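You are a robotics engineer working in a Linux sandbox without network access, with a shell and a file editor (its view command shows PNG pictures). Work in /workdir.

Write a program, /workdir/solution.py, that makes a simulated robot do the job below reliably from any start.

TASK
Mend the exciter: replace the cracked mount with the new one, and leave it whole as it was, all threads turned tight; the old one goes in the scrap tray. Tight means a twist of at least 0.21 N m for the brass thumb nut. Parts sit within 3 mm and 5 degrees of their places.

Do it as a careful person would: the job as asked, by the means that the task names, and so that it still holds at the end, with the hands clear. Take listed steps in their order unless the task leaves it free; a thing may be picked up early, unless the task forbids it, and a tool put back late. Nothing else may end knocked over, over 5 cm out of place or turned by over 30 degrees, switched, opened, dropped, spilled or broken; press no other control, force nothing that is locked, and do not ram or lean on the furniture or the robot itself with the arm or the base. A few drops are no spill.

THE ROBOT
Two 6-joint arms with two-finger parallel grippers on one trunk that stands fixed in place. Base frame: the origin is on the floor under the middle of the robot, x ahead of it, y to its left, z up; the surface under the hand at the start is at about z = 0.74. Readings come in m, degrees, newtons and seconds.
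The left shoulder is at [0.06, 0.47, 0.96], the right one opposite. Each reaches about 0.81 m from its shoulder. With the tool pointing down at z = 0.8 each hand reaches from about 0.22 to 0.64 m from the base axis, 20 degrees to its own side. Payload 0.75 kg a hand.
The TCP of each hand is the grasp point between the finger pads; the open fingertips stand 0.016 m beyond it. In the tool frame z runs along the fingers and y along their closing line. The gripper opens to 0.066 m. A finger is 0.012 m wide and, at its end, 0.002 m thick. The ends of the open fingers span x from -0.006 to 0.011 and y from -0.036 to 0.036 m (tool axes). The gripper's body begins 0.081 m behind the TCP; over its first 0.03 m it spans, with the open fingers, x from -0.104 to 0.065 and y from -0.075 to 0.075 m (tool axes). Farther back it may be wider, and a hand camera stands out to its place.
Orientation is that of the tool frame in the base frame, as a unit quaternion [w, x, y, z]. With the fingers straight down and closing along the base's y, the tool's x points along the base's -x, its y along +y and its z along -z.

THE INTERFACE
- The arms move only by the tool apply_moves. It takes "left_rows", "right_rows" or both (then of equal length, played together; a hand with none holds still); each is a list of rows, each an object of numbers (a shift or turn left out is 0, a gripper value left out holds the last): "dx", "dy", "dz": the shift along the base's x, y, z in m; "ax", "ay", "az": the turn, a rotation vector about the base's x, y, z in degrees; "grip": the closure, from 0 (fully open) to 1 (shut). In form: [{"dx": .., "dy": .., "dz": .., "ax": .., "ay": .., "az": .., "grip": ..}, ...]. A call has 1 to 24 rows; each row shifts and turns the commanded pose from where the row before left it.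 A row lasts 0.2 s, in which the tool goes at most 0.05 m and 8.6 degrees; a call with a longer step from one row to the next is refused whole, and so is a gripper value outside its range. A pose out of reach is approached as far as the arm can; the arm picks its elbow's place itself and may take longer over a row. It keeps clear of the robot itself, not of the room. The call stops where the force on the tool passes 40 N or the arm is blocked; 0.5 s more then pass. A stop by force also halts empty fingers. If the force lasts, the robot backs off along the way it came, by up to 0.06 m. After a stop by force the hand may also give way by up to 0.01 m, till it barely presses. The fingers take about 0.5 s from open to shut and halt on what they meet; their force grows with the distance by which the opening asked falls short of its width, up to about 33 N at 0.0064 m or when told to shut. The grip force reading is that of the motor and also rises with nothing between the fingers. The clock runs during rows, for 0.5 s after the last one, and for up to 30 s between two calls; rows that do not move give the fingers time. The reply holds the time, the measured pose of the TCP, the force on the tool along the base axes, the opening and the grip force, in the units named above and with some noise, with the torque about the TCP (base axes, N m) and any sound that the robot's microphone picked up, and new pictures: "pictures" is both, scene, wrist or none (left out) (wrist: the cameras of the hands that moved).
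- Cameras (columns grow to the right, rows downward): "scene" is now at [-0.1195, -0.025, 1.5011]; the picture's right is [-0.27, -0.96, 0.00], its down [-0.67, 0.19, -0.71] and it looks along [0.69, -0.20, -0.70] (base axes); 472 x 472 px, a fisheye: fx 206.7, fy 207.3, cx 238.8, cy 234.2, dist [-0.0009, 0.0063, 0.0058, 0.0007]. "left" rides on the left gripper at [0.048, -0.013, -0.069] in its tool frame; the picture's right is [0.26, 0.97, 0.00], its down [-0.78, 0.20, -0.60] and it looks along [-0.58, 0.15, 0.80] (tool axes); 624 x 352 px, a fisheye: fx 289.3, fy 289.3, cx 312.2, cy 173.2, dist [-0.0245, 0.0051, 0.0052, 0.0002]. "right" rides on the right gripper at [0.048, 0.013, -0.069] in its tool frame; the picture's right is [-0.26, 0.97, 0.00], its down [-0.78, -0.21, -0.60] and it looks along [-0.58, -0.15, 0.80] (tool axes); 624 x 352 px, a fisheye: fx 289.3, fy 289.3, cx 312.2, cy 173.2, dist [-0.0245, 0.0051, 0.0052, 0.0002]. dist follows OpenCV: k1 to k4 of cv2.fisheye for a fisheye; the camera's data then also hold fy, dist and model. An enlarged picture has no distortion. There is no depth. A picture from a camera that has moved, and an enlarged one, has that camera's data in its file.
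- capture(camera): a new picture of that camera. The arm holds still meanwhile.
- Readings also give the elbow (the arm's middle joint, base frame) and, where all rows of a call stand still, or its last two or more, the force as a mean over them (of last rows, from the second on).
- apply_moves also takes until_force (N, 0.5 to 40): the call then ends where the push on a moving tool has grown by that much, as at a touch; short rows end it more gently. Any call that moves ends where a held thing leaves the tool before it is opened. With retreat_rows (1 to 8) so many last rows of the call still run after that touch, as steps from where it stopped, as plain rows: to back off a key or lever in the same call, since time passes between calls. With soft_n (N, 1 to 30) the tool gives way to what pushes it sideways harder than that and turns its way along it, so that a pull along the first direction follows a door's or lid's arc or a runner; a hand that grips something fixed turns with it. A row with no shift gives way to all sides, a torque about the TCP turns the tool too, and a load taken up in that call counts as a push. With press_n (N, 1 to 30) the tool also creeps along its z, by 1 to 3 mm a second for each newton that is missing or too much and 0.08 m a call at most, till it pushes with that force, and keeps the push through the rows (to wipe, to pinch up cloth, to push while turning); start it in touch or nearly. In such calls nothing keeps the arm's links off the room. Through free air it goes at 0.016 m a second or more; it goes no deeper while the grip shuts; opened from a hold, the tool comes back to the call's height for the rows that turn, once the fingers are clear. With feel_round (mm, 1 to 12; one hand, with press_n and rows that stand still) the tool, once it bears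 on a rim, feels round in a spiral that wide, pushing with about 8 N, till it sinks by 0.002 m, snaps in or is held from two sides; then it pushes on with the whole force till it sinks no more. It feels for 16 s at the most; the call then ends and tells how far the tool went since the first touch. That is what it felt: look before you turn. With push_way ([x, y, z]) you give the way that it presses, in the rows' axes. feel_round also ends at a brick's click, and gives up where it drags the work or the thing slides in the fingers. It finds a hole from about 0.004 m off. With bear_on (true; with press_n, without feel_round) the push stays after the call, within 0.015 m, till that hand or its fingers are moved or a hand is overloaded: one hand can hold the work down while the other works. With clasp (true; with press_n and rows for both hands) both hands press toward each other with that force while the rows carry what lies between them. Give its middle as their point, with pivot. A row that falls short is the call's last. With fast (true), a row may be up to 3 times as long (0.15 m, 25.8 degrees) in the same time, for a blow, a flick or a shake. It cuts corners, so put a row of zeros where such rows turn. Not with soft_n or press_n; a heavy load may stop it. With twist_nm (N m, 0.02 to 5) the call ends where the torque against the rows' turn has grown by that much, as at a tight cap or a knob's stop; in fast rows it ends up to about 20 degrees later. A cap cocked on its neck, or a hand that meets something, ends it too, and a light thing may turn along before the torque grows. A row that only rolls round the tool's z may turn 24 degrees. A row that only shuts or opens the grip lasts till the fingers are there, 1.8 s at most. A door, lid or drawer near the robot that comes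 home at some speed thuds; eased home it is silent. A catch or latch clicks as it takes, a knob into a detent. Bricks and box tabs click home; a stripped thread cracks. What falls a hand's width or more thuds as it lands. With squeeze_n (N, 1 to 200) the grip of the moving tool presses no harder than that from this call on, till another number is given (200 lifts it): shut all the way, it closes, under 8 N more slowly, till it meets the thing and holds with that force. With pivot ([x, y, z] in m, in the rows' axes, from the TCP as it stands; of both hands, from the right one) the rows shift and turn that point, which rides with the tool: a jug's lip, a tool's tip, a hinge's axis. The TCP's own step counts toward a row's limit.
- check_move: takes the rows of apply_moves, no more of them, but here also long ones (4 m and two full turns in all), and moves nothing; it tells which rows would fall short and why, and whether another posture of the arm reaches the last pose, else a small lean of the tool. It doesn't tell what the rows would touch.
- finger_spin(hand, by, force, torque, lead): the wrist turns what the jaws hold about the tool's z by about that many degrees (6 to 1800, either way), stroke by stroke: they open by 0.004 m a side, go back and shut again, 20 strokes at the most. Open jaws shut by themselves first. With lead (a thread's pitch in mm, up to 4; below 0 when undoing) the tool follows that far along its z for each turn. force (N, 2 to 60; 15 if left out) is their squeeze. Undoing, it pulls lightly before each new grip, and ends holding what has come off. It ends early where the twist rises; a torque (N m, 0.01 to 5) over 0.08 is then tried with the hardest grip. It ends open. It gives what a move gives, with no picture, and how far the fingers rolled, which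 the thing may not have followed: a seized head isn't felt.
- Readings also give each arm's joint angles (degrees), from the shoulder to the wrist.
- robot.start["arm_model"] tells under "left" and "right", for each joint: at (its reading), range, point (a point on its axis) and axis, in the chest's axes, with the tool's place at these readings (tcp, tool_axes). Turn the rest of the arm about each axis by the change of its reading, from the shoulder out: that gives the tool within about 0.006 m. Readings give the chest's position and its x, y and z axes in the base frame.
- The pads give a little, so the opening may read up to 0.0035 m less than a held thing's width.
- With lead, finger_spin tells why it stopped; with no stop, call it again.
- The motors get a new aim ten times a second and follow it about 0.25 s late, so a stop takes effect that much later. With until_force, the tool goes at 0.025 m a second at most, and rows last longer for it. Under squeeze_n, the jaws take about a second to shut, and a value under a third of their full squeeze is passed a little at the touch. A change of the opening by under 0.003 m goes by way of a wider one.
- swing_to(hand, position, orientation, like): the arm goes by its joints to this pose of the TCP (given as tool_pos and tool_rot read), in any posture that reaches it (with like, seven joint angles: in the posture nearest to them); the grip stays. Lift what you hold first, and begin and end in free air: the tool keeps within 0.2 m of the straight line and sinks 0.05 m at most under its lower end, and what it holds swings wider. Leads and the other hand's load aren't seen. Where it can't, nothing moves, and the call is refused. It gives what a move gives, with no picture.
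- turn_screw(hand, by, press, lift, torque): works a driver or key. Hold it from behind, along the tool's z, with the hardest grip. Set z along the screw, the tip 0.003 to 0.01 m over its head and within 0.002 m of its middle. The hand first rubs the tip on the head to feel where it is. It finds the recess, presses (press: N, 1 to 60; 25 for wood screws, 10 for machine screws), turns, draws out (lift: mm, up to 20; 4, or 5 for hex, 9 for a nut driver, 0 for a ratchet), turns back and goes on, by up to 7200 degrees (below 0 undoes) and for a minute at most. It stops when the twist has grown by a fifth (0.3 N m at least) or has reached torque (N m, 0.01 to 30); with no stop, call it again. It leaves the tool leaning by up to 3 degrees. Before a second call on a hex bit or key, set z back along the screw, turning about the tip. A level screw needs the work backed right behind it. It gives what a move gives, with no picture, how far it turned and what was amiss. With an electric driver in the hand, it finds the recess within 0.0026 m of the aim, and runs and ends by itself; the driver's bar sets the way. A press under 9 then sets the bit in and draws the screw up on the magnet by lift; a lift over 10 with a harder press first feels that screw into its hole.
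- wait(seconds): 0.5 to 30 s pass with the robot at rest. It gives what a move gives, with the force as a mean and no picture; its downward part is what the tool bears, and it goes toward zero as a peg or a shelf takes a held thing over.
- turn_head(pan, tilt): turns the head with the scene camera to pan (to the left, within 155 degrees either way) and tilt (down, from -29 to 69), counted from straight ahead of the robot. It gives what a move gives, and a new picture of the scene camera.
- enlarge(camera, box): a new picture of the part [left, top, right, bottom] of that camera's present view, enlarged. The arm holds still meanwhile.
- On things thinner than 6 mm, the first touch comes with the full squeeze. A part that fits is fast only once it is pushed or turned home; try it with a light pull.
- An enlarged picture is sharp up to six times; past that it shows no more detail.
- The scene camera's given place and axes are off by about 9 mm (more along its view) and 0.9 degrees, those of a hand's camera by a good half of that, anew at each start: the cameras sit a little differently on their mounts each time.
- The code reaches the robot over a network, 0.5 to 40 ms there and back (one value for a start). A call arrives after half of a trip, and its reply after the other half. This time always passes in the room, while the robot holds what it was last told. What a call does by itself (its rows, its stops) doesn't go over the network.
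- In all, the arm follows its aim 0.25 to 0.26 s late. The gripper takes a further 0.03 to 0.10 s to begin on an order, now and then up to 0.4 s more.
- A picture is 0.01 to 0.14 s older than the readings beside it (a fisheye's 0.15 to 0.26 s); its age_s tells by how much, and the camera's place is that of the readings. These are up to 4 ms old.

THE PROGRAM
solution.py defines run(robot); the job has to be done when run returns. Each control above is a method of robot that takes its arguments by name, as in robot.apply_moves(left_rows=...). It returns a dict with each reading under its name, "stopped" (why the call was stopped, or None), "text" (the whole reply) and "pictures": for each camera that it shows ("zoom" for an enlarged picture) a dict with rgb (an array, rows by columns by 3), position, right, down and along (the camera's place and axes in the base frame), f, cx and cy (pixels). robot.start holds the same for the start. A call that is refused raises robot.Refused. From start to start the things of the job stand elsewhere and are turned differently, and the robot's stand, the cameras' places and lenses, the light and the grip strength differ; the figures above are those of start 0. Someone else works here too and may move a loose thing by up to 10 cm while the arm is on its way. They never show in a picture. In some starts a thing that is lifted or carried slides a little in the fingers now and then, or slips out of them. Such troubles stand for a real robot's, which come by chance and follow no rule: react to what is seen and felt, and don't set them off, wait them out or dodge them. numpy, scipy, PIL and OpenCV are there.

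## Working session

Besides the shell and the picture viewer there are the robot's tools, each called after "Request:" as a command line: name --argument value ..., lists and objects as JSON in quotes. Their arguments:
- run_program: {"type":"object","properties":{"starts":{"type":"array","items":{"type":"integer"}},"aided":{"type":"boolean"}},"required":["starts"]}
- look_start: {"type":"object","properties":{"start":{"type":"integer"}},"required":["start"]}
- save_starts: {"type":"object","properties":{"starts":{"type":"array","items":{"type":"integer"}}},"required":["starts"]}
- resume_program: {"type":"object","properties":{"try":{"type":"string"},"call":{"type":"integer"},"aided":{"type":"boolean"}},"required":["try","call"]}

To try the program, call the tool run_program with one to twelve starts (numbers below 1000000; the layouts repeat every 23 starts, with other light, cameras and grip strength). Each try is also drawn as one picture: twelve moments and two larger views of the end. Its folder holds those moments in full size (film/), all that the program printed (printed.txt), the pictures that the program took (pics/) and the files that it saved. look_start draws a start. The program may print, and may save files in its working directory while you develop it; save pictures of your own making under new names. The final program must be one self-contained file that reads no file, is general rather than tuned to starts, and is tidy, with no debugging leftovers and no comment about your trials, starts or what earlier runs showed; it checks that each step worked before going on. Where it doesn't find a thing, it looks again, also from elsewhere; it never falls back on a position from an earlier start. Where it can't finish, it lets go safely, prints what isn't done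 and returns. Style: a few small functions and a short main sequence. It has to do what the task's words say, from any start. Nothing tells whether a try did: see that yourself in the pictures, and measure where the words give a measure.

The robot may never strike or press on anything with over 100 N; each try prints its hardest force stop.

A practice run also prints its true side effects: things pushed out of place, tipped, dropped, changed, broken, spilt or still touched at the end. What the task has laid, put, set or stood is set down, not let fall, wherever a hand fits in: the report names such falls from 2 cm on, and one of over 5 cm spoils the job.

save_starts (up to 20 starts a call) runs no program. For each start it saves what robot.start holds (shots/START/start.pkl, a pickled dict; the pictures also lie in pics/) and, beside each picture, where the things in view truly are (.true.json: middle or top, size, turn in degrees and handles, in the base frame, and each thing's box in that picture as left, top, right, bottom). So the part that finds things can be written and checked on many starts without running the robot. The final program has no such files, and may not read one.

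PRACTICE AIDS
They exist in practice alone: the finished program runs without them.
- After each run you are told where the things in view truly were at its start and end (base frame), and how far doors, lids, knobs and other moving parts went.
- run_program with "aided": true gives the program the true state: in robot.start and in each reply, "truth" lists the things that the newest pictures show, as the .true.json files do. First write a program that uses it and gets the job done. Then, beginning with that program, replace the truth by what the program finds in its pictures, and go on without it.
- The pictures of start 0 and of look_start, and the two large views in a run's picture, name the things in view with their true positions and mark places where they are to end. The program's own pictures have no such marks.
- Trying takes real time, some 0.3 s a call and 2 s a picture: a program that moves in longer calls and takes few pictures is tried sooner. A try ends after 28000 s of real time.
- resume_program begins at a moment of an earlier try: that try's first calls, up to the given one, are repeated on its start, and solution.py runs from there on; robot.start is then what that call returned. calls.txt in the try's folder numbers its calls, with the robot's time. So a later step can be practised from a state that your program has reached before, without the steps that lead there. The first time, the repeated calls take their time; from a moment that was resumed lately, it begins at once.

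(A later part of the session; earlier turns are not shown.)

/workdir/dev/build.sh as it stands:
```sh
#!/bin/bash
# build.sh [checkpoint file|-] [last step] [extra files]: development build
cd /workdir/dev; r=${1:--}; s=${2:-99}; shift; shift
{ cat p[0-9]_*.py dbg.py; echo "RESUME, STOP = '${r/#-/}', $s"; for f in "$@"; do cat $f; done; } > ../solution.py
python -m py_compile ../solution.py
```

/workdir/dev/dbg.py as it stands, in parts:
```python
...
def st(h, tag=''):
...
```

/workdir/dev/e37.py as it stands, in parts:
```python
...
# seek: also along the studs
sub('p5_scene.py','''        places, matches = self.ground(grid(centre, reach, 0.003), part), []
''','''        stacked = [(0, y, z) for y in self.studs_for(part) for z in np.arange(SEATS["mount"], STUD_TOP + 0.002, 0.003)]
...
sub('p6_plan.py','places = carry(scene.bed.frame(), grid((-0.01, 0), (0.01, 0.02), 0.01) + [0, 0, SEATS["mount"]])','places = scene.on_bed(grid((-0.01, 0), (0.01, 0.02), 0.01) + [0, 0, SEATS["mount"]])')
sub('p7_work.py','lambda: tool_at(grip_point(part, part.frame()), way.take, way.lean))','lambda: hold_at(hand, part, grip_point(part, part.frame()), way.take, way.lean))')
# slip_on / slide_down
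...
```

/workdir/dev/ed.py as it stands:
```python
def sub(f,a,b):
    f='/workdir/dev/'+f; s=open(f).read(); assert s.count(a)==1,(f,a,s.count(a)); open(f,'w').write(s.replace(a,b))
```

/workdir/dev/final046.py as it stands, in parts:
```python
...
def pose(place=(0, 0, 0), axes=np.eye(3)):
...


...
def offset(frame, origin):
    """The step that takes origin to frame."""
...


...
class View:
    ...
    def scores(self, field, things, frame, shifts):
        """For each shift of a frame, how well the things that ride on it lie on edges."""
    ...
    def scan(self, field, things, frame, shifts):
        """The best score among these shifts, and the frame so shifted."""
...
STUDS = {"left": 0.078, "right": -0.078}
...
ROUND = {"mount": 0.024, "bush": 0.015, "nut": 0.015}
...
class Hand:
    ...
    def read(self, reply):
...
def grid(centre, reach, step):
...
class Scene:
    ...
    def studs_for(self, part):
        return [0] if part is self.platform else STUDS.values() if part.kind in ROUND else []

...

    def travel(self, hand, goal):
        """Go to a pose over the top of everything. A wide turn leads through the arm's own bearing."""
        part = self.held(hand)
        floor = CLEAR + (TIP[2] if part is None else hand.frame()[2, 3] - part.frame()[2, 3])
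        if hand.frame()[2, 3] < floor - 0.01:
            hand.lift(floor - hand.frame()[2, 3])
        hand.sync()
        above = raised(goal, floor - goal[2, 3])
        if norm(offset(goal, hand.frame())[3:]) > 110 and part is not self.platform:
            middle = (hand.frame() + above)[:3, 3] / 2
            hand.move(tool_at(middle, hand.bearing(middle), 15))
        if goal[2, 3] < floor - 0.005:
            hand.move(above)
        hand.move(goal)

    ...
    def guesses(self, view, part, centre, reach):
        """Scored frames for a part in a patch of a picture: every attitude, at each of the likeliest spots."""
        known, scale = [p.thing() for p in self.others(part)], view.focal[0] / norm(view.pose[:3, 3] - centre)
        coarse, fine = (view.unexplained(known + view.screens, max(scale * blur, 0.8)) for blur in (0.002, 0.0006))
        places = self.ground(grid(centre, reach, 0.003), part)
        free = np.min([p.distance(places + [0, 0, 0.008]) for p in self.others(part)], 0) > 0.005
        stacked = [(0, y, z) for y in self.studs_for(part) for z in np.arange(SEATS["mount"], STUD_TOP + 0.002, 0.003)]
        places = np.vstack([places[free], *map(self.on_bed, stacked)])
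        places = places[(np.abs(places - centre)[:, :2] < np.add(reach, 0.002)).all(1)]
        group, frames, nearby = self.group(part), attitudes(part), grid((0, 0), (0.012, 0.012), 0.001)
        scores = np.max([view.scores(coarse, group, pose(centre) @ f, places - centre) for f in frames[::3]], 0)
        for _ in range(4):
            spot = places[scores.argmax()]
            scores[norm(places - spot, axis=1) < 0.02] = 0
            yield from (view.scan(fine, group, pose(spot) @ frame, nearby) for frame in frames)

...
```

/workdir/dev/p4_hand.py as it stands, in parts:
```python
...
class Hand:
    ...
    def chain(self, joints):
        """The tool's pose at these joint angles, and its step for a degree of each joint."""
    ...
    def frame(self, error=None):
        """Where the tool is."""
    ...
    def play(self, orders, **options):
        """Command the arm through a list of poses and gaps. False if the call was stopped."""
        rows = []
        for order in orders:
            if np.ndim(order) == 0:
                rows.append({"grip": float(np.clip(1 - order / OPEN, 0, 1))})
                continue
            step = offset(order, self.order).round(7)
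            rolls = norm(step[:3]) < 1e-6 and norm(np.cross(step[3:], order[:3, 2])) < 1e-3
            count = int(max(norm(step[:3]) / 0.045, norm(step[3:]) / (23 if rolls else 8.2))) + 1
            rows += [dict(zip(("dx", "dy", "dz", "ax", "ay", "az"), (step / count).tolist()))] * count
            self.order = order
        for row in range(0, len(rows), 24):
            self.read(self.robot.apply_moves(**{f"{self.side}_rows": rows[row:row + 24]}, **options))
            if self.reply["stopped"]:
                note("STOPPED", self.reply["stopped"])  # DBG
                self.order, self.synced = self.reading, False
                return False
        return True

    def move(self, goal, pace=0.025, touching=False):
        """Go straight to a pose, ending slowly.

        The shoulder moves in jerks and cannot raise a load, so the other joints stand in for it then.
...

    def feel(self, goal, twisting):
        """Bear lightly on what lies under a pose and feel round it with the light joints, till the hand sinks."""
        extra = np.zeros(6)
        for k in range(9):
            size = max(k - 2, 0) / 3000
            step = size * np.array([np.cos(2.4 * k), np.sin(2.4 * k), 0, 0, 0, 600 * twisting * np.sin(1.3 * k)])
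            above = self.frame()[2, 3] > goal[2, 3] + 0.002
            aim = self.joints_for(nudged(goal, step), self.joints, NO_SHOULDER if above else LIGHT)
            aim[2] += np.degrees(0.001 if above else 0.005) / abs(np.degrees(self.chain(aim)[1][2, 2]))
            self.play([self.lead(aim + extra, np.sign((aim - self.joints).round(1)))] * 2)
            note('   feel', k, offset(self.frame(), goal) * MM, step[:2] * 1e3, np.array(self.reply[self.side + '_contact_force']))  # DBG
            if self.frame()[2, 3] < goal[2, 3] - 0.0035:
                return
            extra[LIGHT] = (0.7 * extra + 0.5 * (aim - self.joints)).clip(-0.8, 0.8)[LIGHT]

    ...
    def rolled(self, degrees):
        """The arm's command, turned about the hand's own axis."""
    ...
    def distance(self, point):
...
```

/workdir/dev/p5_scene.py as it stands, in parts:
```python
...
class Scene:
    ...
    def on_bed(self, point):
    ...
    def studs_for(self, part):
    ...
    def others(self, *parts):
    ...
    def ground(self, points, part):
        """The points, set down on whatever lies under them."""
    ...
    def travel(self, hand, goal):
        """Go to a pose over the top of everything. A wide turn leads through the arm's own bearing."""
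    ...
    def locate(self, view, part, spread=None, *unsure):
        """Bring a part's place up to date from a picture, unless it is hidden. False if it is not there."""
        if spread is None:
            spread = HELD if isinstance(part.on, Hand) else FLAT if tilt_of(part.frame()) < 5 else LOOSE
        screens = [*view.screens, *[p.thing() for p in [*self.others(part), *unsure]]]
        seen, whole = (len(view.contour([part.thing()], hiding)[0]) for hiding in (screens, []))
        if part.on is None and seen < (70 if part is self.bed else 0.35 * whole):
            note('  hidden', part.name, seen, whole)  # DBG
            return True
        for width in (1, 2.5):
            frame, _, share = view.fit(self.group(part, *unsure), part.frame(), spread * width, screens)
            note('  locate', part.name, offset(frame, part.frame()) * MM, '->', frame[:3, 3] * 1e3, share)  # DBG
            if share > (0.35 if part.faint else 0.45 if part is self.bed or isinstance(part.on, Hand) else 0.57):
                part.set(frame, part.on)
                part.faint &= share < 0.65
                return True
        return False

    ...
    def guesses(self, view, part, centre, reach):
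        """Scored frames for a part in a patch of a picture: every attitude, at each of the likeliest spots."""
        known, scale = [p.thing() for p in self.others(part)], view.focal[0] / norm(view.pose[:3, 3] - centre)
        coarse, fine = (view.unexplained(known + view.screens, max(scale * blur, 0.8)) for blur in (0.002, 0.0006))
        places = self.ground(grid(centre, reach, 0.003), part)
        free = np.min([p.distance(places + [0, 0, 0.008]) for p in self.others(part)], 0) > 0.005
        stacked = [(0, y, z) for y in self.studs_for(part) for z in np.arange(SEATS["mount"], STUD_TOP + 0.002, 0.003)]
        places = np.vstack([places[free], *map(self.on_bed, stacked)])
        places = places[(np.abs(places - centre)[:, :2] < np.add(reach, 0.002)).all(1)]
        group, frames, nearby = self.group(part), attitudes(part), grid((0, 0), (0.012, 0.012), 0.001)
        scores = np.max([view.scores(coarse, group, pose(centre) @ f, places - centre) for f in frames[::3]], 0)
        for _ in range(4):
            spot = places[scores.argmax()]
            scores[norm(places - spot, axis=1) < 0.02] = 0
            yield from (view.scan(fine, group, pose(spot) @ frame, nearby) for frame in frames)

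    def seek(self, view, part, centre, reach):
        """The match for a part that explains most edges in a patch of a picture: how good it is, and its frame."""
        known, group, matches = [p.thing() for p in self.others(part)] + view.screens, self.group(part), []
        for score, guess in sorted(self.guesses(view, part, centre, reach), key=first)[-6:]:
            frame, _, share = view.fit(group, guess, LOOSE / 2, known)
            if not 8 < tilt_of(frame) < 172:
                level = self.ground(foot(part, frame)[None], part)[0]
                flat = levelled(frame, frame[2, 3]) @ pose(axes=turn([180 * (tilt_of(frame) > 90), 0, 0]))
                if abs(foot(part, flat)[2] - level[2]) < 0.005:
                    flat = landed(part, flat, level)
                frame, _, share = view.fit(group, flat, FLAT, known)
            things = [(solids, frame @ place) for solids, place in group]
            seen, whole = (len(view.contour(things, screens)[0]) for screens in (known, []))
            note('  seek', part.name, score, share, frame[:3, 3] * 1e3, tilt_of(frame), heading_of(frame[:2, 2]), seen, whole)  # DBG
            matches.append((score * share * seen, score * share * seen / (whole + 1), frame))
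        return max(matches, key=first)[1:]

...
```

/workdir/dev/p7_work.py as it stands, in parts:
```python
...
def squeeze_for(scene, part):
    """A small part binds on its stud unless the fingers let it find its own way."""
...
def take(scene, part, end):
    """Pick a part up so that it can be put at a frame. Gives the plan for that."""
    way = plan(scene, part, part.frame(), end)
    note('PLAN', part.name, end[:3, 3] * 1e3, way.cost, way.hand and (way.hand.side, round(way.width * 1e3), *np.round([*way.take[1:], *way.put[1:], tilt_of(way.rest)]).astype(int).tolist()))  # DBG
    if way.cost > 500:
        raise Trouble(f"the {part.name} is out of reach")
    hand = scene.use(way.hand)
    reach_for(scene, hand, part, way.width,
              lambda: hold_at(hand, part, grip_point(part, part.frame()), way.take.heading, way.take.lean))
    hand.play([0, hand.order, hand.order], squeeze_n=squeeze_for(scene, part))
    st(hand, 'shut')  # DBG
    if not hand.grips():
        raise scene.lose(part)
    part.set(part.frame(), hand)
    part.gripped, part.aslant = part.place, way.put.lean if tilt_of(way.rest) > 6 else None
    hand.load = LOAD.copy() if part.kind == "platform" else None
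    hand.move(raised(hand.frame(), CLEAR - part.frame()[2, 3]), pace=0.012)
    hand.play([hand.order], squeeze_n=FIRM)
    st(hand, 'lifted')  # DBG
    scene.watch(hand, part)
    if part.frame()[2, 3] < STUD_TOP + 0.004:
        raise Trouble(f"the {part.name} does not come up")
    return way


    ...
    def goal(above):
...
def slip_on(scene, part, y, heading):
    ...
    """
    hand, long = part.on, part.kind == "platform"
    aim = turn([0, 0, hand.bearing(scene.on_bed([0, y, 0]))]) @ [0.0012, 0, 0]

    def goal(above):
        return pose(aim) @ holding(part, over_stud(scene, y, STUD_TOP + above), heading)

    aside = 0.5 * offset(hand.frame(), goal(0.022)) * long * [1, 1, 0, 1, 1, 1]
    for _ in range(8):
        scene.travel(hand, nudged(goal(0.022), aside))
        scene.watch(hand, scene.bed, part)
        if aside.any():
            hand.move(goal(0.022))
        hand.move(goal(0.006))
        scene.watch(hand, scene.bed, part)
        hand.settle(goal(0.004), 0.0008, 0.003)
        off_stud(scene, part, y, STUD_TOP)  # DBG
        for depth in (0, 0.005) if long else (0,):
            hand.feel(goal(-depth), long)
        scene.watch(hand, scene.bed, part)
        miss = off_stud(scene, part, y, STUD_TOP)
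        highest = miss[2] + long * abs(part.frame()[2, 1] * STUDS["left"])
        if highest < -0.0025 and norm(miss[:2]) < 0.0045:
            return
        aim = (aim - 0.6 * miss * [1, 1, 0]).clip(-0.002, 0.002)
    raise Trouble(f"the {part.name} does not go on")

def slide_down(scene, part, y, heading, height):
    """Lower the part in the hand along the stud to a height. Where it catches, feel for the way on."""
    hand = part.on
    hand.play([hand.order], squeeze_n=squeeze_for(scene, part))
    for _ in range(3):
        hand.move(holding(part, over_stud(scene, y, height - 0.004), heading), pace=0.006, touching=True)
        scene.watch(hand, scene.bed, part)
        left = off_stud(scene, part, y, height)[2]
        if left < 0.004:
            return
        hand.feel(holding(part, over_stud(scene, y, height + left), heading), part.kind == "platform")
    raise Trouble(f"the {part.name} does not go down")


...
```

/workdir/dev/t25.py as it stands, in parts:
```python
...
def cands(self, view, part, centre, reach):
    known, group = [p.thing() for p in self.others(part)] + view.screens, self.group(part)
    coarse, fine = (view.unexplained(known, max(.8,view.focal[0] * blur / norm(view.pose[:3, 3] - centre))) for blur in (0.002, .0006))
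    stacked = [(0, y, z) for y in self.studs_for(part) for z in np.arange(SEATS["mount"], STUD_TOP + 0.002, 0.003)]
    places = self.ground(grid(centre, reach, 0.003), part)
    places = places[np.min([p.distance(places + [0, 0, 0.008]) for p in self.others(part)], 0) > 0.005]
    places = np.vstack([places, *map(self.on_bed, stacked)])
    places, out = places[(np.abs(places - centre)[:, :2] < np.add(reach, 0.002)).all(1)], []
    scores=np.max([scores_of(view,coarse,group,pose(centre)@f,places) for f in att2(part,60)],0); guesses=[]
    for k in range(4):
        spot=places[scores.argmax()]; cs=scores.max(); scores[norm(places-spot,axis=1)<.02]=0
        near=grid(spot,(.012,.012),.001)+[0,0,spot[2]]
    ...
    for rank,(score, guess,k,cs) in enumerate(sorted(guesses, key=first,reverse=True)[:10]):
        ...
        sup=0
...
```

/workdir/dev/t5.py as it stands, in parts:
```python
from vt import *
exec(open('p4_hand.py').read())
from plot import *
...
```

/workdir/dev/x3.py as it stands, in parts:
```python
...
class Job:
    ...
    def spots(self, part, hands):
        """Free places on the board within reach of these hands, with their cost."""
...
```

Request:
resume_program --try "046_start22" --call 107 --aided true

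```text
start 22: the program ran to its end; ended at 228 s after 12 calls; force stops 0; side effects: none; picture: runs/049_start22/film.png
truly, at the start (base frame, m): exciter bed middle [0.545, 0.162, 0.791], turned -92.0 degrees; motor platform middle [0.545, 0.162, 0.817], turned -92.0 degrees; mount middle [0.431, 0.402, 0.752], turned 75.0 degrees; mount middle [0.542, 0.084, 0.778], turned -92.0 degrees; top bush middle [0.542, 0.084, 0.805], turned -92.0 degrees; brass thumb nut middle [0.542, 0.084, 0.82], turned -92.0 degrees; cracked mount middle [0.547, 0.24, 0.778], turned -92.0 degrees; scrap tray top [0.511, -0.082, 0.756], turned -92.0 degrees; scrap tray middle [0.511, -0.082, 0.767], turned -92.0 degrees; exciter repair board middle [0.58, 0.161, 0.746], turned -92.0 degrees
truly, at the end (base frame, m): exciter bed middle [0.546, 0.161, 0.791], turned -91.0 degrees; motor platform middle [0.546, 0.161, 0.817], turned -91.0 degrees; mount middle [0.431, 0.402, 0.752], turned 75.0 degrees; top bush middle [0.548, 0.239, 0.805], turned -91.0 degrees; top bush middle [0.544, 0.083, 0.805], turned -91.0 degrees; brass thumb nut middle [0.548, 0.239, 0.82], turned -91.0 degrees; brass thumb nut middle [0.544, 0.083, 0.828], turned 74.0 degrees; cracked mount middle [0.548, 0.239, 0.778], turned -91.0 degrees; scrap tray top [0.511, -0.082, 0.756], turned -92.0 degrees; exciter repair board middle [0.58, 0.161, 0.746], turned -92.0 degrees; scrap tray middle [0.511, -0.082, 0.767], turned -92.0 degrees; exciter leaflet middle [0.848, 0.091, 0.873], turned -90.0 degrees
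start [0. 0. 0.] [13.4, -9.6, 2.1] 0.0285 [37.9, 51.4, 0.0, 52.2, 2.1, 60.7, 0.9]  None
up [-0.1  0.   0.1] [9.8, -7.2, -3.2] 0.0285 [37.9, 51.3, 0.0, 52.2, 2.1, 60.7, 0.9] [([0.544, 0.083, 0.828], 80.0)] None
up [-0.9  0.9  0. ] [4.8, -3.3, -6.7] 0.0275 [37.9, 51.3, 0.0, 52.2, 2.1, 61.0, 0.9] [([0.544, 0.083, 0.828], 76.0)] None
up [-2.6  1.9  2.1] [-4.0, 4.6, -8.2] 0.0275 [37.9, 51.3, 0.0, 51.7, 2.0, 62.3, 1.0] [([0.544, 0.083, 0.828], 74.0)] None
up [-3.4  2.3  4.5] [-3.2, 2.9, -9.0] 0.0275 [37.9, 51.3, 0.0, 51.2, 2.0, 63.2, 1.0] [([0.544, 0.083, 0.828], 74.0)] None
up [-3.8  2.6  7.6] [-4.8, 3.7, -10.9] 0.0275 [37.9, 51.2, 0.0, 50.6, 2.0, 64.2, 1.0] [([0.544, 0.083, 0.828], 74.0)] None
up [-3.9  2.8 10.2] [-5.2, 3.7, -10.6] 0.0275 [37.9, 51.2, 0.0, 50.1, 2.0, 64.9, 1.0] [([0.544, 0.083, 0.828], 74.0)] None
up [-2.2  1.4 20.1] [8.2, -6.2, 1.6] 0.0169 [37.9, 50.7, 0.0, 49.3, 2.0, 65.6, 1.0] [([0.544, 0.083, 0.828], 74.0)] stopped in row 2 (left hand): the held thing left the tool; the commanded pose is now the measured one
up [-3.3  2.3 19.8] [-9.6, 6.9, -2.9] 0.0001 [37.9, 50.6, 0.0, 49.4, 2.0, 65.9, 1.0] [([0.544, 0.083, 0.828], 74.0)] None
up [-4.4  2.9 21.2] [-7.0, 5.5, -3.8] 0.0001 [37.9, 50.6, 0.0, 49.1, 2.0, 66.6, 1.0] [([0.544, 0.083, 0.828], 74.0)] None
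up [-3.1  1.8 28.2] [-7.7, 5.9, -3.6] 0.0001 [37.9, 50.6, 0.0, 47.8, 2.0, 67.7, 1.0] [([0.544, 0.083, 0.828], 74.0)] None
up [-3.5  2.1 30.2] [-6.6, 4.7, -3.1] 0.0001 [37.9, 50.6, 0.0, 47.4, 2.0, 68.4, 1.0] [([0.544, 0.083, 0.828], 74.0)] None
up [-2.6  1.5 36.2] [-7.6, 6.1, -4.5] 0.0001 [37.9, 50.5, 0.0, 46.3, 2.0, 69.4, 1.0] [([0.544, 0.083, 0.828], 74.0)] None
```

Request:
resume_program --try "046_start237" --call 542 --aided true

```text
start 237: the program ran to its end; ended at 991 s after 6 calls; force stops 0; side effects: ex nut is still touched; picture: runs/050_start237/film.png
truly, at the start (base frame, m): exciter bed middle [0.493, -0.077, 0.791], turned -90.0 degrees; motor platform middle [0.493, -0.077, 0.817], turned -90.0 degrees; mount middle [0.461, 0.203, 0.764], turned 117.0 degrees; top bush middle [0.494, 0.001, 0.805], turned -90.0 degrees; mount middle [0.493, -0.155, 0.778], turned -90.0 degrees; top bush middle [0.493, -0.155, 0.805], turned -90.0 degrees; brass thumb nut middle [0.494, 0.001, 0.82], turned -90.0 degrees; brass thumb nut middle [0.493, -0.155, 0.82], turned -90.0 degrees; cracked mount middle [0.494, 0.001, 0.778], turned -90.0 degrees; scrap tray top [0.466, -0.321, 0.756], turned -90.0 degrees; exciter repair board middle [0.528, -0.077, 0.746], turned -90.0 degrees; scrap tray middle [0.466, -0.321, 0.767], turned -90.0 degrees
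truly, at the end (base frame, m): exciter bed middle [0.496, -0.075, 0.791], turned -90.0 degrees; motor platform middle [0.495, -0.075, 0.817], turned -90.0 degrees; mount middle [0.496, 0.003, 0.778], turned 72.0 degrees; top bush middle [0.495, 0.003, 0.805], turned -68.0 degrees; mount middle [0.495, -0.153, 0.778], turned -90.0 degrees; brass thumb nut middle [0.495, 0.004, 0.835], turned -130.0 degrees; brass thumb nut middle [0.494, -0.227, 0.759], turned -82.0 degrees; cracked mount middle [0.469, -0.318, 0.768], turned -162.0 degrees; scrap tray top [0.468, -0.321, 0.756], turned -90.0 degrees; exciter repair board middle [0.529, -0.077, 0.746], turned -90.0 degrees; exciter leaflet middle [0.783, -0.118, 0.873], turned -89.0 degrees; scrap tray middle [0.468, -0.321, 0.767], turned -90.0 degrees; red t-shirt middle [0.786, 0.285, 0.751]
start [0. 0. 0.] [8.6, -10.0, 3.0] 0.0288 [46.6, 46.7, 0.0, 61.7, 0.4, 45.3, 4.1] [([0.494, 0.004, 0.838], -130.0)] None
down [ 0.5  0.  -0.4] [7.8, -9.3, 1.8] 0.0288 [46.6, 46.7, 0.0, 61.9, 0.4, 44.9, 4.0] [([0.495, 0.004, 0.838], -130.0)] None
down [ 1.  -0.2 -1.5] [7.8, -9.4, 1.8] 0.0288 [46.5, 46.7, 0.0, 62.1, 0.4, 44.5, 4.0]  None
down [ 1.  -0.2 -1.7] [5.8, -7.1, 2.9] 0.0288 [46.5, 46.7, 0.0, 62.2, 0.4, 44.4, 4.0]  None
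down [ 1.  -0.2 -1.9] [1.7, -1.5, 2.1] 0.0288 [46.5, 46.7, 0.0, 62.2, 0.4, 44.3, 4.0]  None
down [ 1.2 -0.3 -2.5] [3.0, -5.6, 2.5] 0.0288 [46.5, 46.7, 0.0, 62.4, 0.4, 44.0, 4.0]  None
down [ 1.2 -0.3 -3.3] [0.2, 0.2, 3.6] 0.0288 [46.5, 46.7, 0.0, 62.4, 0.4, 43.9, 4.0] [([0.495, 0.004, 0.835], -130.0)] None
```

```bash
cd /workdir; cat > solution.py <<'E'
import os, numpy as np
from scipy.spatial.transform import Rotation
def run(robot):
    p0 = np.array(robot.start['left_tool_pos'])
    def show(tag, o):
        nuts = [(np.round(t['centre'], 4).tolist(), t['yaw']) for t in o.get('truth') or [] if t['name'] == 'brass thumb nut' and np.linalg.norm(t['centre'] - p0) < 0.06]
        print(tag, np.round((o['left_tool_pos'] - p0) * 1e3, 1), o['left_contact_force'], o['left_finger_gap'], nuts if o['pictures'] else '', (o['stopped'] or '')[:60])
    w, x, y, z = robot.start['left_tool_rot']; a = Rotation.from_quat([x, y, z, w]).as_matrix()[:, 2] * -7.5
    show('roll', robot.apply_moves(left_rows=[dict(ax=a[0], ay=a[1], az=a[2])] * 2, pictures='wrist'))
    for k in range(9):
        show('up', robot.apply_moves(left_rows=[{'dz': 0.005}, {}], pictures='wrist'))
E
```

```text
(no output)
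```

Request:
resume_program --try "046_start22" --call 107 --aided true

```text
start 22: the program ran to its end; ended at 226 s after 10 calls; force stops 0; side effects: ex nut is still touched; picture: runs/051_start22/film.png
truly, at the start (base frame, m): exciter bed middle [0.545, 0.162, 0.791], turned -92.0 degrees; motor platform middle [0.545, 0.162, 0.817], turned -92.0 degrees; mount middle [0.431, 0.402, 0.752], turned 75.0 degrees; mount middle [0.542, 0.084, 0.778], turned -92.0 degrees; top bush middle [0.542, 0.084, 0.805], turned -92.0 degrees; brass thumb nut middle [0.542, 0.084, 0.82], turned -92.0 degrees; cracked mount middle [0.547, 0.24, 0.778], turned -92.0 degrees; scrap tray top [0.511, -0.082, 0.756], turned -92.0 degrees; scrap tray middle [0.511, -0.082, 0.767], turned -92.0 degrees; exciter repair board middle [0.58, 0.161, 0.746], turned -92.0 degrees
truly, at the end (base frame, m): exciter bed middle [0.546, 0.161, 0.791], turned -91.0 degrees; motor platform middle [0.546, 0.161, 0.817], turned -91.0 degrees; mount middle [0.431, 0.402, 0.752], turned 75.0 degrees; top bush middle [0.548, 0.239, 0.805], turned -91.0 degrees; top bush middle [0.544, 0.083, 0.805], turned -91.0 degrees; brass thumb nut middle [0.548, 0.239, 0.82], turned -91.0 degrees; brass thumb nut middle [0.544, 0.084, 0.857], turned 85.0 degrees; cracked mount middle [0.548, 0.239, 0.778], turned -91.0 degrees; scrap tray top [0.511, -0.082, 0.756], turned -92.0 degrees; exciter repair board middle [0.58, 0.161, 0.746], turned -92.0 degrees; scrap tray middle [0.511, -0.082, 0.767], turned -92.0 degrees; exciter leaflet middle [0.848, 0.091, 0.873], turned -90.0 degrees
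roll [-0.5  0.7 -0.1] [-8.9, 6.1, 0.5] 0.0286 [([0.544, 0.083, 0.828], 81.0)] 
up [-1.2  1.2  1.9] [-6.5, 4.9, 0.1] 0.0282 [([0.544, 0.084, 0.83], 83.0)] 
up [-1.5  1.7  3.4] [-4.5, 4.1, -4.9] 0.0279 [([0.544, 0.084, 0.831], 85.0)] 
up [-1.2  1.1  8.5] [1.5, 0.1, -3.8] 0.0279 [([0.545, 0.083, 0.837], 85.0)] 
up [-1.6  1.3  9.4] [-2.9, 2.4, -6.5] 0.0279 [([0.544, 0.084, 0.837], 85.0)] 
up [-1.6  1.1 14.5] [-4.1, 3.0, -5.1] 0.0279 [([0.544, 0.084, 0.842], 85.0)] 
up [-1.3  1.  18.4] [-3.2, 2.9, -5.1] 0.0279 [([0.544, 0.083, 0.846], 85.0)] 
up [-1.8  1.4 20.6] [-1.2, 1.4, -5.6] 0.0279 [([0.544, 0.084, 0.849], 85.0)] 
up [-2.1  1.6 24. ] [-0.9, 0.9, -6.5] 0.0279 [([0.544, 0.084, 0.852], 85.0)] 
up [-1.6  1.1 29.4] [-1.1, 0.1, -6.4] 0.0279 [([0.544, 0.084, 0.857], 85.0)]
```

```bash
cd /workdir/runs; cp ../dev/final046.py ../solution.py; cat > ../dev/shares.py <<'E'
import re,sys,numpy as np,collections
D=collections.defaultdict(lambda: collections.defaultdict(list))
for d in sys.argv[1:]:
    held=None; plan=None; prev=None
    for l in open(d+'/notes.txt'):
        if l.startswith('PLAN'): plan=re.match(r'PLAN (.*?) \[',l)[1]; held=None
        if l.startswith('lifted'): held=plan
        if l.startswith(('down','STEP','TROUBLE','  GAUGE')): held=None
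        m=re.match(r'  locate (.*?) \[(.*?)\] -> \[(.*?)\] (\S+)',l)
        if m:
            n,p,s=m[1],np.array(m[3].split(),float),float(m[4]); kind=n.split()[-1]
            if prev==n or s<0.2: prev=n; continue
            seat={'mount':14,'platform':38,'bush':46,'nut':68}.get(kind,-99)
            D[kind,'seated' if abs(p[2]-seat)<4 and abs(p[1])<100 else 'held' if held==n else 'free'][d].append(s); prev=n
        else: prev=None
        m=re.match(r'look \S+ \[.*\] (\S+)',l)
        if m: D['look',''][d].append(float(m[1]))
for k in sorted(D):
    mins=sorted((min(v),d.replace('_start','/')) for d,v in D[k].items())
    print(k,'median %.2f'%np.median(np.concatenate(list(D[k].values()))),'median of mins %.2f'%np.median([m for m,_ in mins]),' '.join('%.2f@%s'%m for m in mins[:7]))
E
python ../dev/shares.py 03[7-9]_* 04[0-2]_* 048_*
```

```text
('bed', 'free') median 0.72 median of mins 0.58 0.45@042/222 0.47@041/164 0.48@039/116 0.48@042/127 0.49@037/19 0.50@037/17 0.50@039/130
('bush', 'free') median 0.95 median of mins 0.89 0.54@042/122 0.67@041/127 0.68@042/224 0.76@037/0 0.76@048/231 0.77@037/5 0.78@039/144
('bush', 'held') median 0.83 median of mins 0.66 0.47@038/101 0.48@042/122 0.48@048/231 0.51@038/94 0.51@041/122 0.53@039/122 0.53@041/175
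('bush', 'seated') median 0.81 median of mins 0.63 0.31@048/231 0.43@041/175 0.45@038/101 0.47@039/94 0.48@042/222 0.50@042/223 0.51@042/122
('look', '') median 0.78 median of mins 0.61 0.00@041/180 0.02@039/120 0.26@041/120 0.37@041/127 0.41@042/208 0.41@042/224 0.44@037/16
('mount', 'free') median 0.87 median of mins 0.78 0.20@041/127 0.43@039/120 0.45@037/16 0.47@042/127 0.50@042/180 0.54@038/103 0.54@038/92
('mount', 'held') median 0.87 median of mins 0.81 0.46@038/101 0.58@039/116 0.60@041/127 0.60@042/127 0.67@038/110 0.67@039/94 0.70@041/174
('mount', 'seated') median 0.88 median of mins 0.81 0.50@039/122 0.65@037/0 0.67@038/99 0.69@039/94 0.71@039/155 0.72@039/115 0.73@039/120
('nut', 'free') median 0.82 median of mins 0.70 0.34@042/208 0.55@048/222 0.56@038/99 0.58@041/170 0.58@042/122 0.59@048/231 0.61@041/127
('nut', 'held') median 0.86 median of mins 0.76 0.52@041/120 0.57@042/174 0.68@042/122 0.69@038/106 0.69@039/119 0.69@041/122 0.70@041/127
('nut', 'seated') median 0.84 median of mins 0.74 0.61@038/101 0.62@048/222 0.64@039/94 0.64@042/127 0.64@042/222 0.65@042/122 0.65@042/208
('platform', 'free') median 0.81 median of mins 0.76 0.36@041/175 0.39@039/122 0.42@042/122 0.49@042/224 0.62@041/180 0.65@037/5 0.66@039/116
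('platform', 'held') median 0.70 median of mins 0.66 0.23@039/122 0.32@041/122 0.34@042/122 0.41@041/180 0.58@038/106 0.59@037/0 0.60@048/30
('platform', 'seated') median 0.71 median of mins 0.68 0.28@042/222 0.33@039/120 0.54@041/120 0.56@039/144 0.59@038/106 0.60@039/116 0.63@048/222
('tray', 'free') median 0.93 median of mins 0.93 0.58@038/103 0.66@037/15 0.69@048/22 0.70@039/155 0.71@041/171 0.76@039/116 0.78@039/146
```

```bash
cd /workdir/runs; python - <<'E'
import re,glob,numpy as np
for d in sorted(glob.glob('03[6-9]_*')+glob.glob('04[0-5]_*')+glob.glob('048_*')):
    try: L=open(d+'/notes.txt').read().split('\n')
    except: continue
    prev=None; seen=set()
    for i,l in enumerate(L):
        m=re.match(r'  locate (.*?) \[(.*?)\] -> \[(.*?)\] (\S+)',l)
        if not m: prev=None; continue
        n,o,p,s=m[1],np.array(m[2].split(),float),np.array(m[3].split(),float),float(m[4])
        if prev!=n and L[i+1].startswith('  locate '+n) and s>0.22 and np.linalg.norm(o[:3])<2.5 and np.linalg.norm(o[3:])<4:
            best=None
            for l2 in L[i:i+60]:
                q=re.match(r'  seek '+n+r' (\S+) (\S+) \[(.*?)\] (\S+)',l2)
                if q and (best is None or float(q[1])*float(q[2])>best[0]): best=(float(q[1])*float(q[2]),np.round(np.array(q[3].split(),float)-p,1),q[4])
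            if (n,round(s,1)) not in seen: print(d,n,'%.1fmm %.1fdeg'%(np.linalg.norm(o[:3]),np.linalg.norm(o[3:])),'z',p[2],s,'| 2nd',L[i+1].split()[-1],'| found',best and best[1:])
            seen.add((n,round(s,1)))
        prev=n
E
```

```text
036_start16 left mount 0.6mm 0.0deg z 4.3 0.56 | 2nd 0.87 | found None
036_start4 platform 1.5mm 0.4deg z 0.8 0.43 | 2nd 0.61 | found None
037_start16 left mount 1.5mm 0.0deg z 3.9 0.45 | 2nd 0.63 | found None
037_start6 left bush 1.9mm 0.0deg z 44.1 0.53 | 2nd 0.82 | found None
038_start102 left mount 0.5mm 0.0deg z 0.3 0.56 | 2nd 0.58 | found None
038_start103 left mount 0.5mm 0.0deg z 4.5 0.54 | 2nd 0.88 | found None
038_start92 left mount 2.3mm 0.0deg z 6.4 0.54 | 2nd 0.85 | found None
038_start99 right nut 0.7mm 0.0deg z -0.2 0.56 | 2nd 0.67 | found None
039_start122 new mount 0.1mm 0.0deg z 13.9 0.5 | 2nd 0.81 | found None
039_start122 platform 2.1mm 1.7deg z 66.0 0.23 | 2nd 0.75 | found None
039_start144 right bush 1.8mm 0.1deg z 48.3 0.56 | 2nd 0.81 | found None
041_start127 right mount 0.8mm 0.0deg z 0.1 0.49 | 2nd 0.47 | found (array([ 0.2,  0. , -0.1]), '0.00')
041_start175 right bush 0.4mm 0.8deg z 46.0 0.44 | 2nd 0.28 | found (array([-0.5, -0.2,  0. ]), '0.00')
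042_start122 right bush 1.4mm 0.0deg z -0.3 0.56 | 2nd 0.56 | found (array([-0.4,  1.3,  0.3]), '0.00')
042_start122 right bush 0.3mm 0.0deg z -0.3 0.54 | 2nd 0.53 | found (array([0.1, 3.3, 0.3]), '0.00')
042_start127 right mount 0.1mm 0.0deg z 0.0 0.47 | 2nd 0.66 | found None
042_start180 left mount 1.6mm 0.0deg z 4.6 0.5 | 2nd 0.90 | found None
042_start208 right nut 1.2mm 1.9deg z 16.2 0.47 | 2nd 0.53 | found (array([ 1.5, -1.5, -1.2]), '180.00')
042_start222 bed 1.2mm 0.0deg z -0.8 0.45 | 2nd 0.50 | found None
042_start222 platform 2.0mm 0.2deg z 39.1 0.28 | 2nd 0.73 | found None
042_start224 platform 0.6mm 0.0deg z 8.2 0.49 | 2nd 0.49 | found (array([1.6, 0.6, 1.6]), '0.00')
043_start10 left nut 2.0mm 3.3deg z 16.7 0.36 | 2nd 0.29 | found (array([ -1.6,   3.8, -13. ]), '24.86')
043_start13 right nut 2.0mm 0.0deg z -0.0 0.51 | 2nd 0.49 | found (array([-15.5,  44.5,   0. ]), '0.00')
043_start16 left nut 1.9mm 3.4deg z 13.7 0.46 | 2nd 0.00 | found (array([12.8, -6.4, -9.9]), '25.98')
043_start16 left nut 1.2mm 2.1deg z 3.5 0.31 | 2nd 0.38 | found (array([ 5.8, -5.7, 11.5]), '90.92')
043_start6 left nut 0.6mm 3.9deg z 12.6 0.56 | 2nd 0.57 | found (array([-30.4,  73.3, -12.6]), '18.69')
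045_start3 right nut 2.1mm 3.2deg z 17.9 0.27 | 2nd 0.23 | found (array([-42.9,  10.8,   0.9]), '89.31')
045_start7 right nut 1.7mm 0.0deg z -0.0 0.41 | 2nd 0.41 | found (array([ 0.5, -0.9,  3. ]), '25.44')
045_start7 right nut 1.8mm 1.1deg z 17.1 0.54 | 2nd 0.55 | found (array([166. ,  76.1, -14.1]), '90.45')
048_start222 right nut 0.7mm 0.1deg z -0.3 0.55 | 2nd 0.73 | found None
048_start231 right bush 0.1mm 1.2deg z 45.5 0.33 | 2nd 0.30 | found (array([-0.5, -0.1,  0.5]), '0.00')
```

```bash
cd /workdir/dev; python - <<'E'
from ed import sub
# 1: undoing roll before lifting a nut off its stud
sub('p7_work.py', '''    """Pick a part up so that it can be put at a frame. Gives the plan for that."""
''', '''    """Pick a part up so that it can be put at a frame. Gives the plan for that.

    The closing fingers can turn a loosened nut back into its thread, so it gets a last turn out before it is lifted.
    """
''')
sub('p7_work.py', '''    hand.play([0, hand.order, hand.order], squeeze_n=squeeze_for(scene, part))
    st(hand, 'shut')''', '''    wound = [hand.rolled(22)] if part.kind == "nut" and part.on is scene.bed else []
    hand.play([*wound, 0, hand.order, hand.order], squeeze_n=squeeze_for(scene, part))
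    st(hand, 'shut')''')
# 2: growing push
sub('p4_hand.py', '''    def feel(self, goal, twisting):
        """Bear lightly on what lies under a pose and feel round it with the light joints, till the hand sinks."""
        extra = np.zeros(6)
''', '''    def feel(self, goal, twisting, failures):
        """Bear on what lies under a pose and feel round it with the light joints, till the hand sinks.

        The push is light at first and grows with the failures so far.
        """
        extra, push = np.zeros(6), 0.005 + 0.0015 * min(failures, 4)
''')
sub('p4_hand.py', "np.degrees(0.001 if above else 0.005) / abs(np.degrees(self.chain(aim)[1][2, 2]))", "(0.001 if above else push) / abs(self.chain(aim)[1][2, 2])")
sub('p7_work.py', '''    for _ in range(8):
        scene.travel(hand, nudged''', '''    for failures in range(8):
        scene.travel(hand, nudged''')
sub('p7_work.py', "hand.feel(goal(-depth), long)", "hand.feel(goal(-depth), long, failures)")
sub('p7_work.py', '''    for _ in range(3):
        hand.move(holding''', '''    for failures in range(3):
        hand.move(holding''')
sub('p7_work.py', '''heading), part.kind == "platform")
    raise''', '''heading), part.kind == "platform", failures)
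    raise''')
# 3: dim but unmoved
sub('p5_scene.py', '''        """Bring a part's place up to date from a picture, unless it is hidden. False if it is not there."""
''', '''        """Bring a part's place up to date from a picture, unless it is hidden. False if it is not there.

        A small part in the shade shows few edges; these do if they lie just where it was.
        """
''')
sub('p5_scene.py', '''        for width in (1, 2.5):
''', '''        enough, unmoved = 0.45 if part is self.bed or isinstance(part.on, Hand) else 0.57, False
        for width in (1, 2.5):
''')
sub('p5_scene.py', "0.35 if part.faint else 0.45 if part is self.bed or isinstance(part.on, Hand) else 0.57", "0.35 if part.faint else enough")
sub('p5_scene.py', '''                return True
        return False

    def watch''', '''                return True
            unmoved |= share > enough - 0.18 and norm(offset(frame, part.frame())[:3]) < 0.001
        return unmoved and part.kind in ROUND

    def watch''')
# 4: stud guesses
sub('p5_scene.py', '''        """Scored frames for a part in a patch of a picture: every attitude, at each of the likeliest spots."""
''', '''        """Scored frames for a part in a patch of a picture: the best at the likeliest spots, and on each stud."""
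''')
sub('p5_scene.py', '''        free = np.min([p.distance(places + [0, 0, 0.008]) for p in self.others(part)], 0) > 0.005
        stacked = [(0, y, z) for y in self.studs_for(part) for z in np.arange(SEATS["mount"], STUD_TOP + 0.002, 0.003)]
        places = np.vstack([places[free], *map(self.on_bed, stacked)])
        places = places[(np.abs(places - centre)[:, :2] < np.add(reach, 0.002)).all(1)]
''', '''        places = places[np.min([p.distance(places + [0, 0, 0.008]) for p in self.others(part)], 0) > 0.005]
''')
sub('p5_scene.py', '''        for _ in range(4):
            spot = places[scores.argmax()]
            scores[norm(places - spot, axis=1) < 0.02] = 0
            yield from (view.scan(fine, group, pose(spot) @ frame, nearby) for frame in frames)
''', '''        loose, stacked = [], []
        for _ in range(4):
            spot = places[scores.argmax()]
            scores[norm(places - spot, axis=1) < 0.02] = 0
            loose += [view.scan(fine, group, pose(spot) @ frame, nearby) for frame in frames]
        for y in self.studs_for(part):
            seat = self.ground(self.on_bed([[0, y, 0]]), part)[0]
            shifts = np.vstack([nearby / 3 + [0, 0, z] for z in np.arange(0, STUD_TOP + 0.002 - seat[2], 0.002)])
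            stacked.append(view.scan(fine, group, pose(seat, self.bed.frame()[:3, :3]), shifts))
        return sorted(loose, key=first)[-6:] + stacked
''')
sub('p5_scene.py', "in sorted(self.guesses(view, part, centre, reach), key=first)[-6:]:", "in self.guesses(view, part, centre, reach):")
E
python t30.py | grep -v "^  shot" | cut -c1-100 | head -60
```

```text
exciter [498.9 21.4 -6.5] 0.80
  locate bed [-3.4 -2.8 -0.0 0.0 -0.0 -2.5] -> [5.6 -2.8 -0.0] 0.81
  seek right bush 0.42 0.65 [-14.3 -80.2 61.3] 90.54 -0.25 63 66
  seek right bush 0.43 0.51 [-30.0 -235.1 19.1] 90.13 74.64 55 55
  seek right bush 0.43 0.00 [22.0 -81.7 20.3] 25.00 180.00 0 68
  seek right bush 0.44 0.55 [-6.5 -79.8 51.9] 25.49 -179.75 63 69
  seek right bush 0.48 0.00 [28.8 -82.7 14.0] 0.00 0.00 3 65
  seek right bush 0.53 0.85 [0.3 -80.7 46.0] 0.00 -136.57 63 69
  seek right bush 0.07 0.71 [9.4 75.5 61.0] 0.00 160.44 58 64
  seek right bush 0.50 0.85 [0.3 -80.7 46.0] 0.00 -132.17 63 69
== [0, 0] 0.40518169322124525 [ 0.0003 -0.0807  0.046 ]
  seek right bush 0.44 0.49 [-25.2 -234.8 18.9] 90.38 74.69 56 56
  seek right bush 0.44 0.00 [23.8 -81.2 29.0] 90.00 90.00 0 53
  seek right bush 0.45 0.64 [-9.3 -80.2 61.3] 90.54 -0.19 64 67
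  seek right bush 0.46 0.62 [1.1 -80.1 54.3] 24.17 178.79 66 69
  seek right bush 0.49 0.00 [32.8 -82.7 14.0] 0.00 0.00 2 63
  seek right bush 0.52 0.86 [5.3 -80.6 46.0] 0.00 -2.01 61 67
  seek right bush 0.08 0.72 [14.6 75.1 61.0] 0.00 26.98 66 68
  seek right bush 0.54 0.89 [5.3 -80.6 46.0] 0.00 -7.83 62 67
== [5, 0] 0.44398134951672175 [ 0.0053 -0.0806  0.046 ]
  seek right bush 0.42 0.00 [18.1 -75.5 20.3] 25.00 -135.00 0 67
  seek right bush 0.42 0.36 [-9.7 -74.3 52.5] 25.10 -134.14 68 72
  seek right bush 0.43 0.00 [21.0 -80.7 20.3] 25.00 180.00 2 67
  seek right bush 0.47 0.51 [-7.2 -79.7 52.1] 25.23 -179.81 67 70
  seek right bush 0.47 0.00 [28.8 -82.7 14.0] 0.00 0.00 7 66
  seek right bush 0.56 0.86 [-0.0 -80.6 46.0] 0.00 -157.65 61 69
  seek right bush 0.31 0.69 [8.9 75.6 61.0] 0.00 102.83 63 64
  seek right bush 0.58 0.85 [-0.1 -80.6 46.0] 0.00 -6.40 62 69
== [-5, 0] 0.43163079598891435 [-0.0001 -0.0806  0.046 ]
  seek right bush 0.43 0.00 [13.3 -77.7 29.0] 90.00 0.00 0 65
  seek right bush 0.44 0.53 [-29.2 -232.2 19.0] 90.28 74.78 54 54
  seek right bush 0.45 0.00 [22.0 -77.7 20.3] 25.00 180.00 0 67
  seek right bush 0.47 0.54 [-6.4 -75.9 52.0] 25.46 -179.77 61 68
  seek right bush 0.48 0.00 [28.8 -78.7 14.0] 0.00 0.00 3 67
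  seek right bush 0.52 0.92 [0.5 -76.9 46.0] 0.00 -57.61 60 67
  seek right bush 0.07 0.76 [9.8 80.0 61.0] 0.00 149.78 66 70
  seek right bush 0.49 0.88 [0.5 -76.9 46.0] 0.00 -141.37 60 67
== [0, 5] 0.4226256073603524 [ 0.0005 -0.0769  0.046 ]
  seek right bush 0.40 0.67 [-3.5 -79.9 53.7] 24.56 179.26 70 70
  seek right bush 0.41 0.47 [-2.1 -77.1 52.1] 24.39 -135.40 67 68
  seek right bush 0.42 0.54 [0.8 -82.0 60.8] 89.72 165.31 68 68
  seek right bush 0.43 0.53 [-9.8 -80.2 61.3] 91.18 89.77 61 61
  seek right bush 0.43 0.66 [-14.0 -80.0 60.7] 90.67 -0.30 67 67
  seek right bush 0.55 0.82 [0.1 -80.4 46.0] 0.00 -152.58 65 68
  seek right bush 0.14 0.67 [9.3 75.8 61.0] 0.00 172.83 62 65
  seek right bush 0.17 0.81 [0.2 -80.3 46.0] 0.00 176.76 65 68
== [10, 0] 0.42734798775104915 [ 0.0001 -0.0804  0.046 ]
  seek right bush 0.43 0.54 [-29.5 -235.0 18.7] 90.17 74.70 56 56
  seek right bush 0.44 0.50 [1.0 -82.2 60.9] 89.76 165.17 66 66
  seek right bush 0.46 0.77 [-2.4 -79.9 52.9] 24.72 179.17 60 69
  seek right bush 0.46 0.67 [-13.9 -79.9 60.8] 90.70 -0.25 67 67
  seek right bush 0.49 0.99 [30.3 -82.0 14.0] 0.00 39.08 15 68
  seek right bush 0.55 0.89 [0.4 -80.3 46.0] 0.00 -46.22 61 69
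  seek right bush 0.34 0.81 [3.9 75.0 66.9] 0.00 44.51 55 70
  seek right bush 0.55 0.92 [-6.7 -79.8 53.9] 0.00 -13.54 60 69
== [-10, 0] 0.43777734938400903 [-0.0067 -0.0798  0.0539]
  seek right bush 0.22 0.00 [36.8 -37.9 29.0] 90.00 105.00 0 53
  seek right bush 0.24 0.00 [49.8 -36.2 15.0] 90.00 90.00 1 56
  seek right bush 0.26 0.34 [-18.9 -114.2 61.2] 90.11 75.01 56 56
  seek right bush 0.26 0.00 [36.8 -36.2 29.0] 90.00 90.00 1 57
```

```bash
cd /workdir/dev; python - <<'E'
from ed import sub
sub('p5_scene.py', '''    def travel(self, hand, goal):''', '''    def vacant(self, points, part):
        """Those of the points, set down, where nothing else stands."""
        points, others = self.ground(points, part), self.others(part, self.studs)
        return points[np.min([p.distance(points + [0, 0, 0.008]) for p in others], 0) > 0.005]

    def travel(self, hand, goal):''')
sub('p5_scene.py', '''        places = self.ground(grid(centre, reach, 0.003), part)
        places = places[np.min([p.distance(places + [0, 0, 0.008]) for p in self.others(part)], 0) > 0.005]
''', '''        places = self.vacant(grid(centre, reach, 0.003), part)
''')
sub('p5_scene.py', '''        for y in self.studs_for(part):
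            seat = self.ground(self.on_bed([[0, y, 0]]), part)[0]
''', '''        for seat in self.vacant(self.on_bed(np.outer(self.studs_for(part), [0, 1, 0])), part):
''')
sub('p5_scene.py', "else STUDS.values() if part.kind in ROUND else []", "else list(STUDS.values()) if part.kind in ROUND else []")
E
python t30.py | grep "^=="; ls ../shots/217 ../shots/222; ./build.sh - 99 faults.py; cp ../solution.py /tmp/dev52.py; cp final046.py ../solution.py; mkdir -p cases2; (timeout 500 python replay.py /tmp/dev52.py ../runs/048_start231 & timeout 500 python replay.py /tmp/dev52.py ../runs/048_start217; wait) 2>&1 | tail -20
```

```text
== [0, 0] 0.3886444223219677 [ 0.0003 -0.0807  0.046 ]
== [5, 0] 0.44398134951672175 [ 0.0053 -0.0806  0.046 ]
== [-5, 0] 0.45578689210679624 [-0.     -0.0806  0.046 ]
== [0, 5] 0.405143927093788 [ 0.0005 -0.0769  0.046 ]
== [10, 0] 0.42734798775104915 [ 0.0001 -0.0804  0.046 ]
== [-10, 0] 0.43777734938400903 [-0.0067 -0.0798  0.0539]
== [0, -10] 0.3014158578075172 [-0.016  -0.1159  0.0611]
== [16, 0] 0.4135648245743144 [ 0.0002 -0.0802  0.046 ]
../shots/217:
pics
start.pkl

../shots/222:
pics
start.pkl
Could not put on the platform: the left hand was stopped in row 9 (left hand): the held thing left the tool; the commanded pose is now the measured one.
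The left nut is tight: 0.39 N m.
diverged 670 swing_to apply_moves
048_start231 calls 670 of 860 cases 5 time 176
FAULT lifted:bush
Could not take off the right bush: injected.
FAULT slip_on:platform
Could not put on the platform: injected.
The left nut is tight: 0.34 N m.
The right nut is tight: 0.36 N m.
all done
048_start217 calls 933 of 933 cases 5 time 191
```

```bash
cd /workdir/dev; ./build.sh - 99 faults.py
```

```text
(no output)
```

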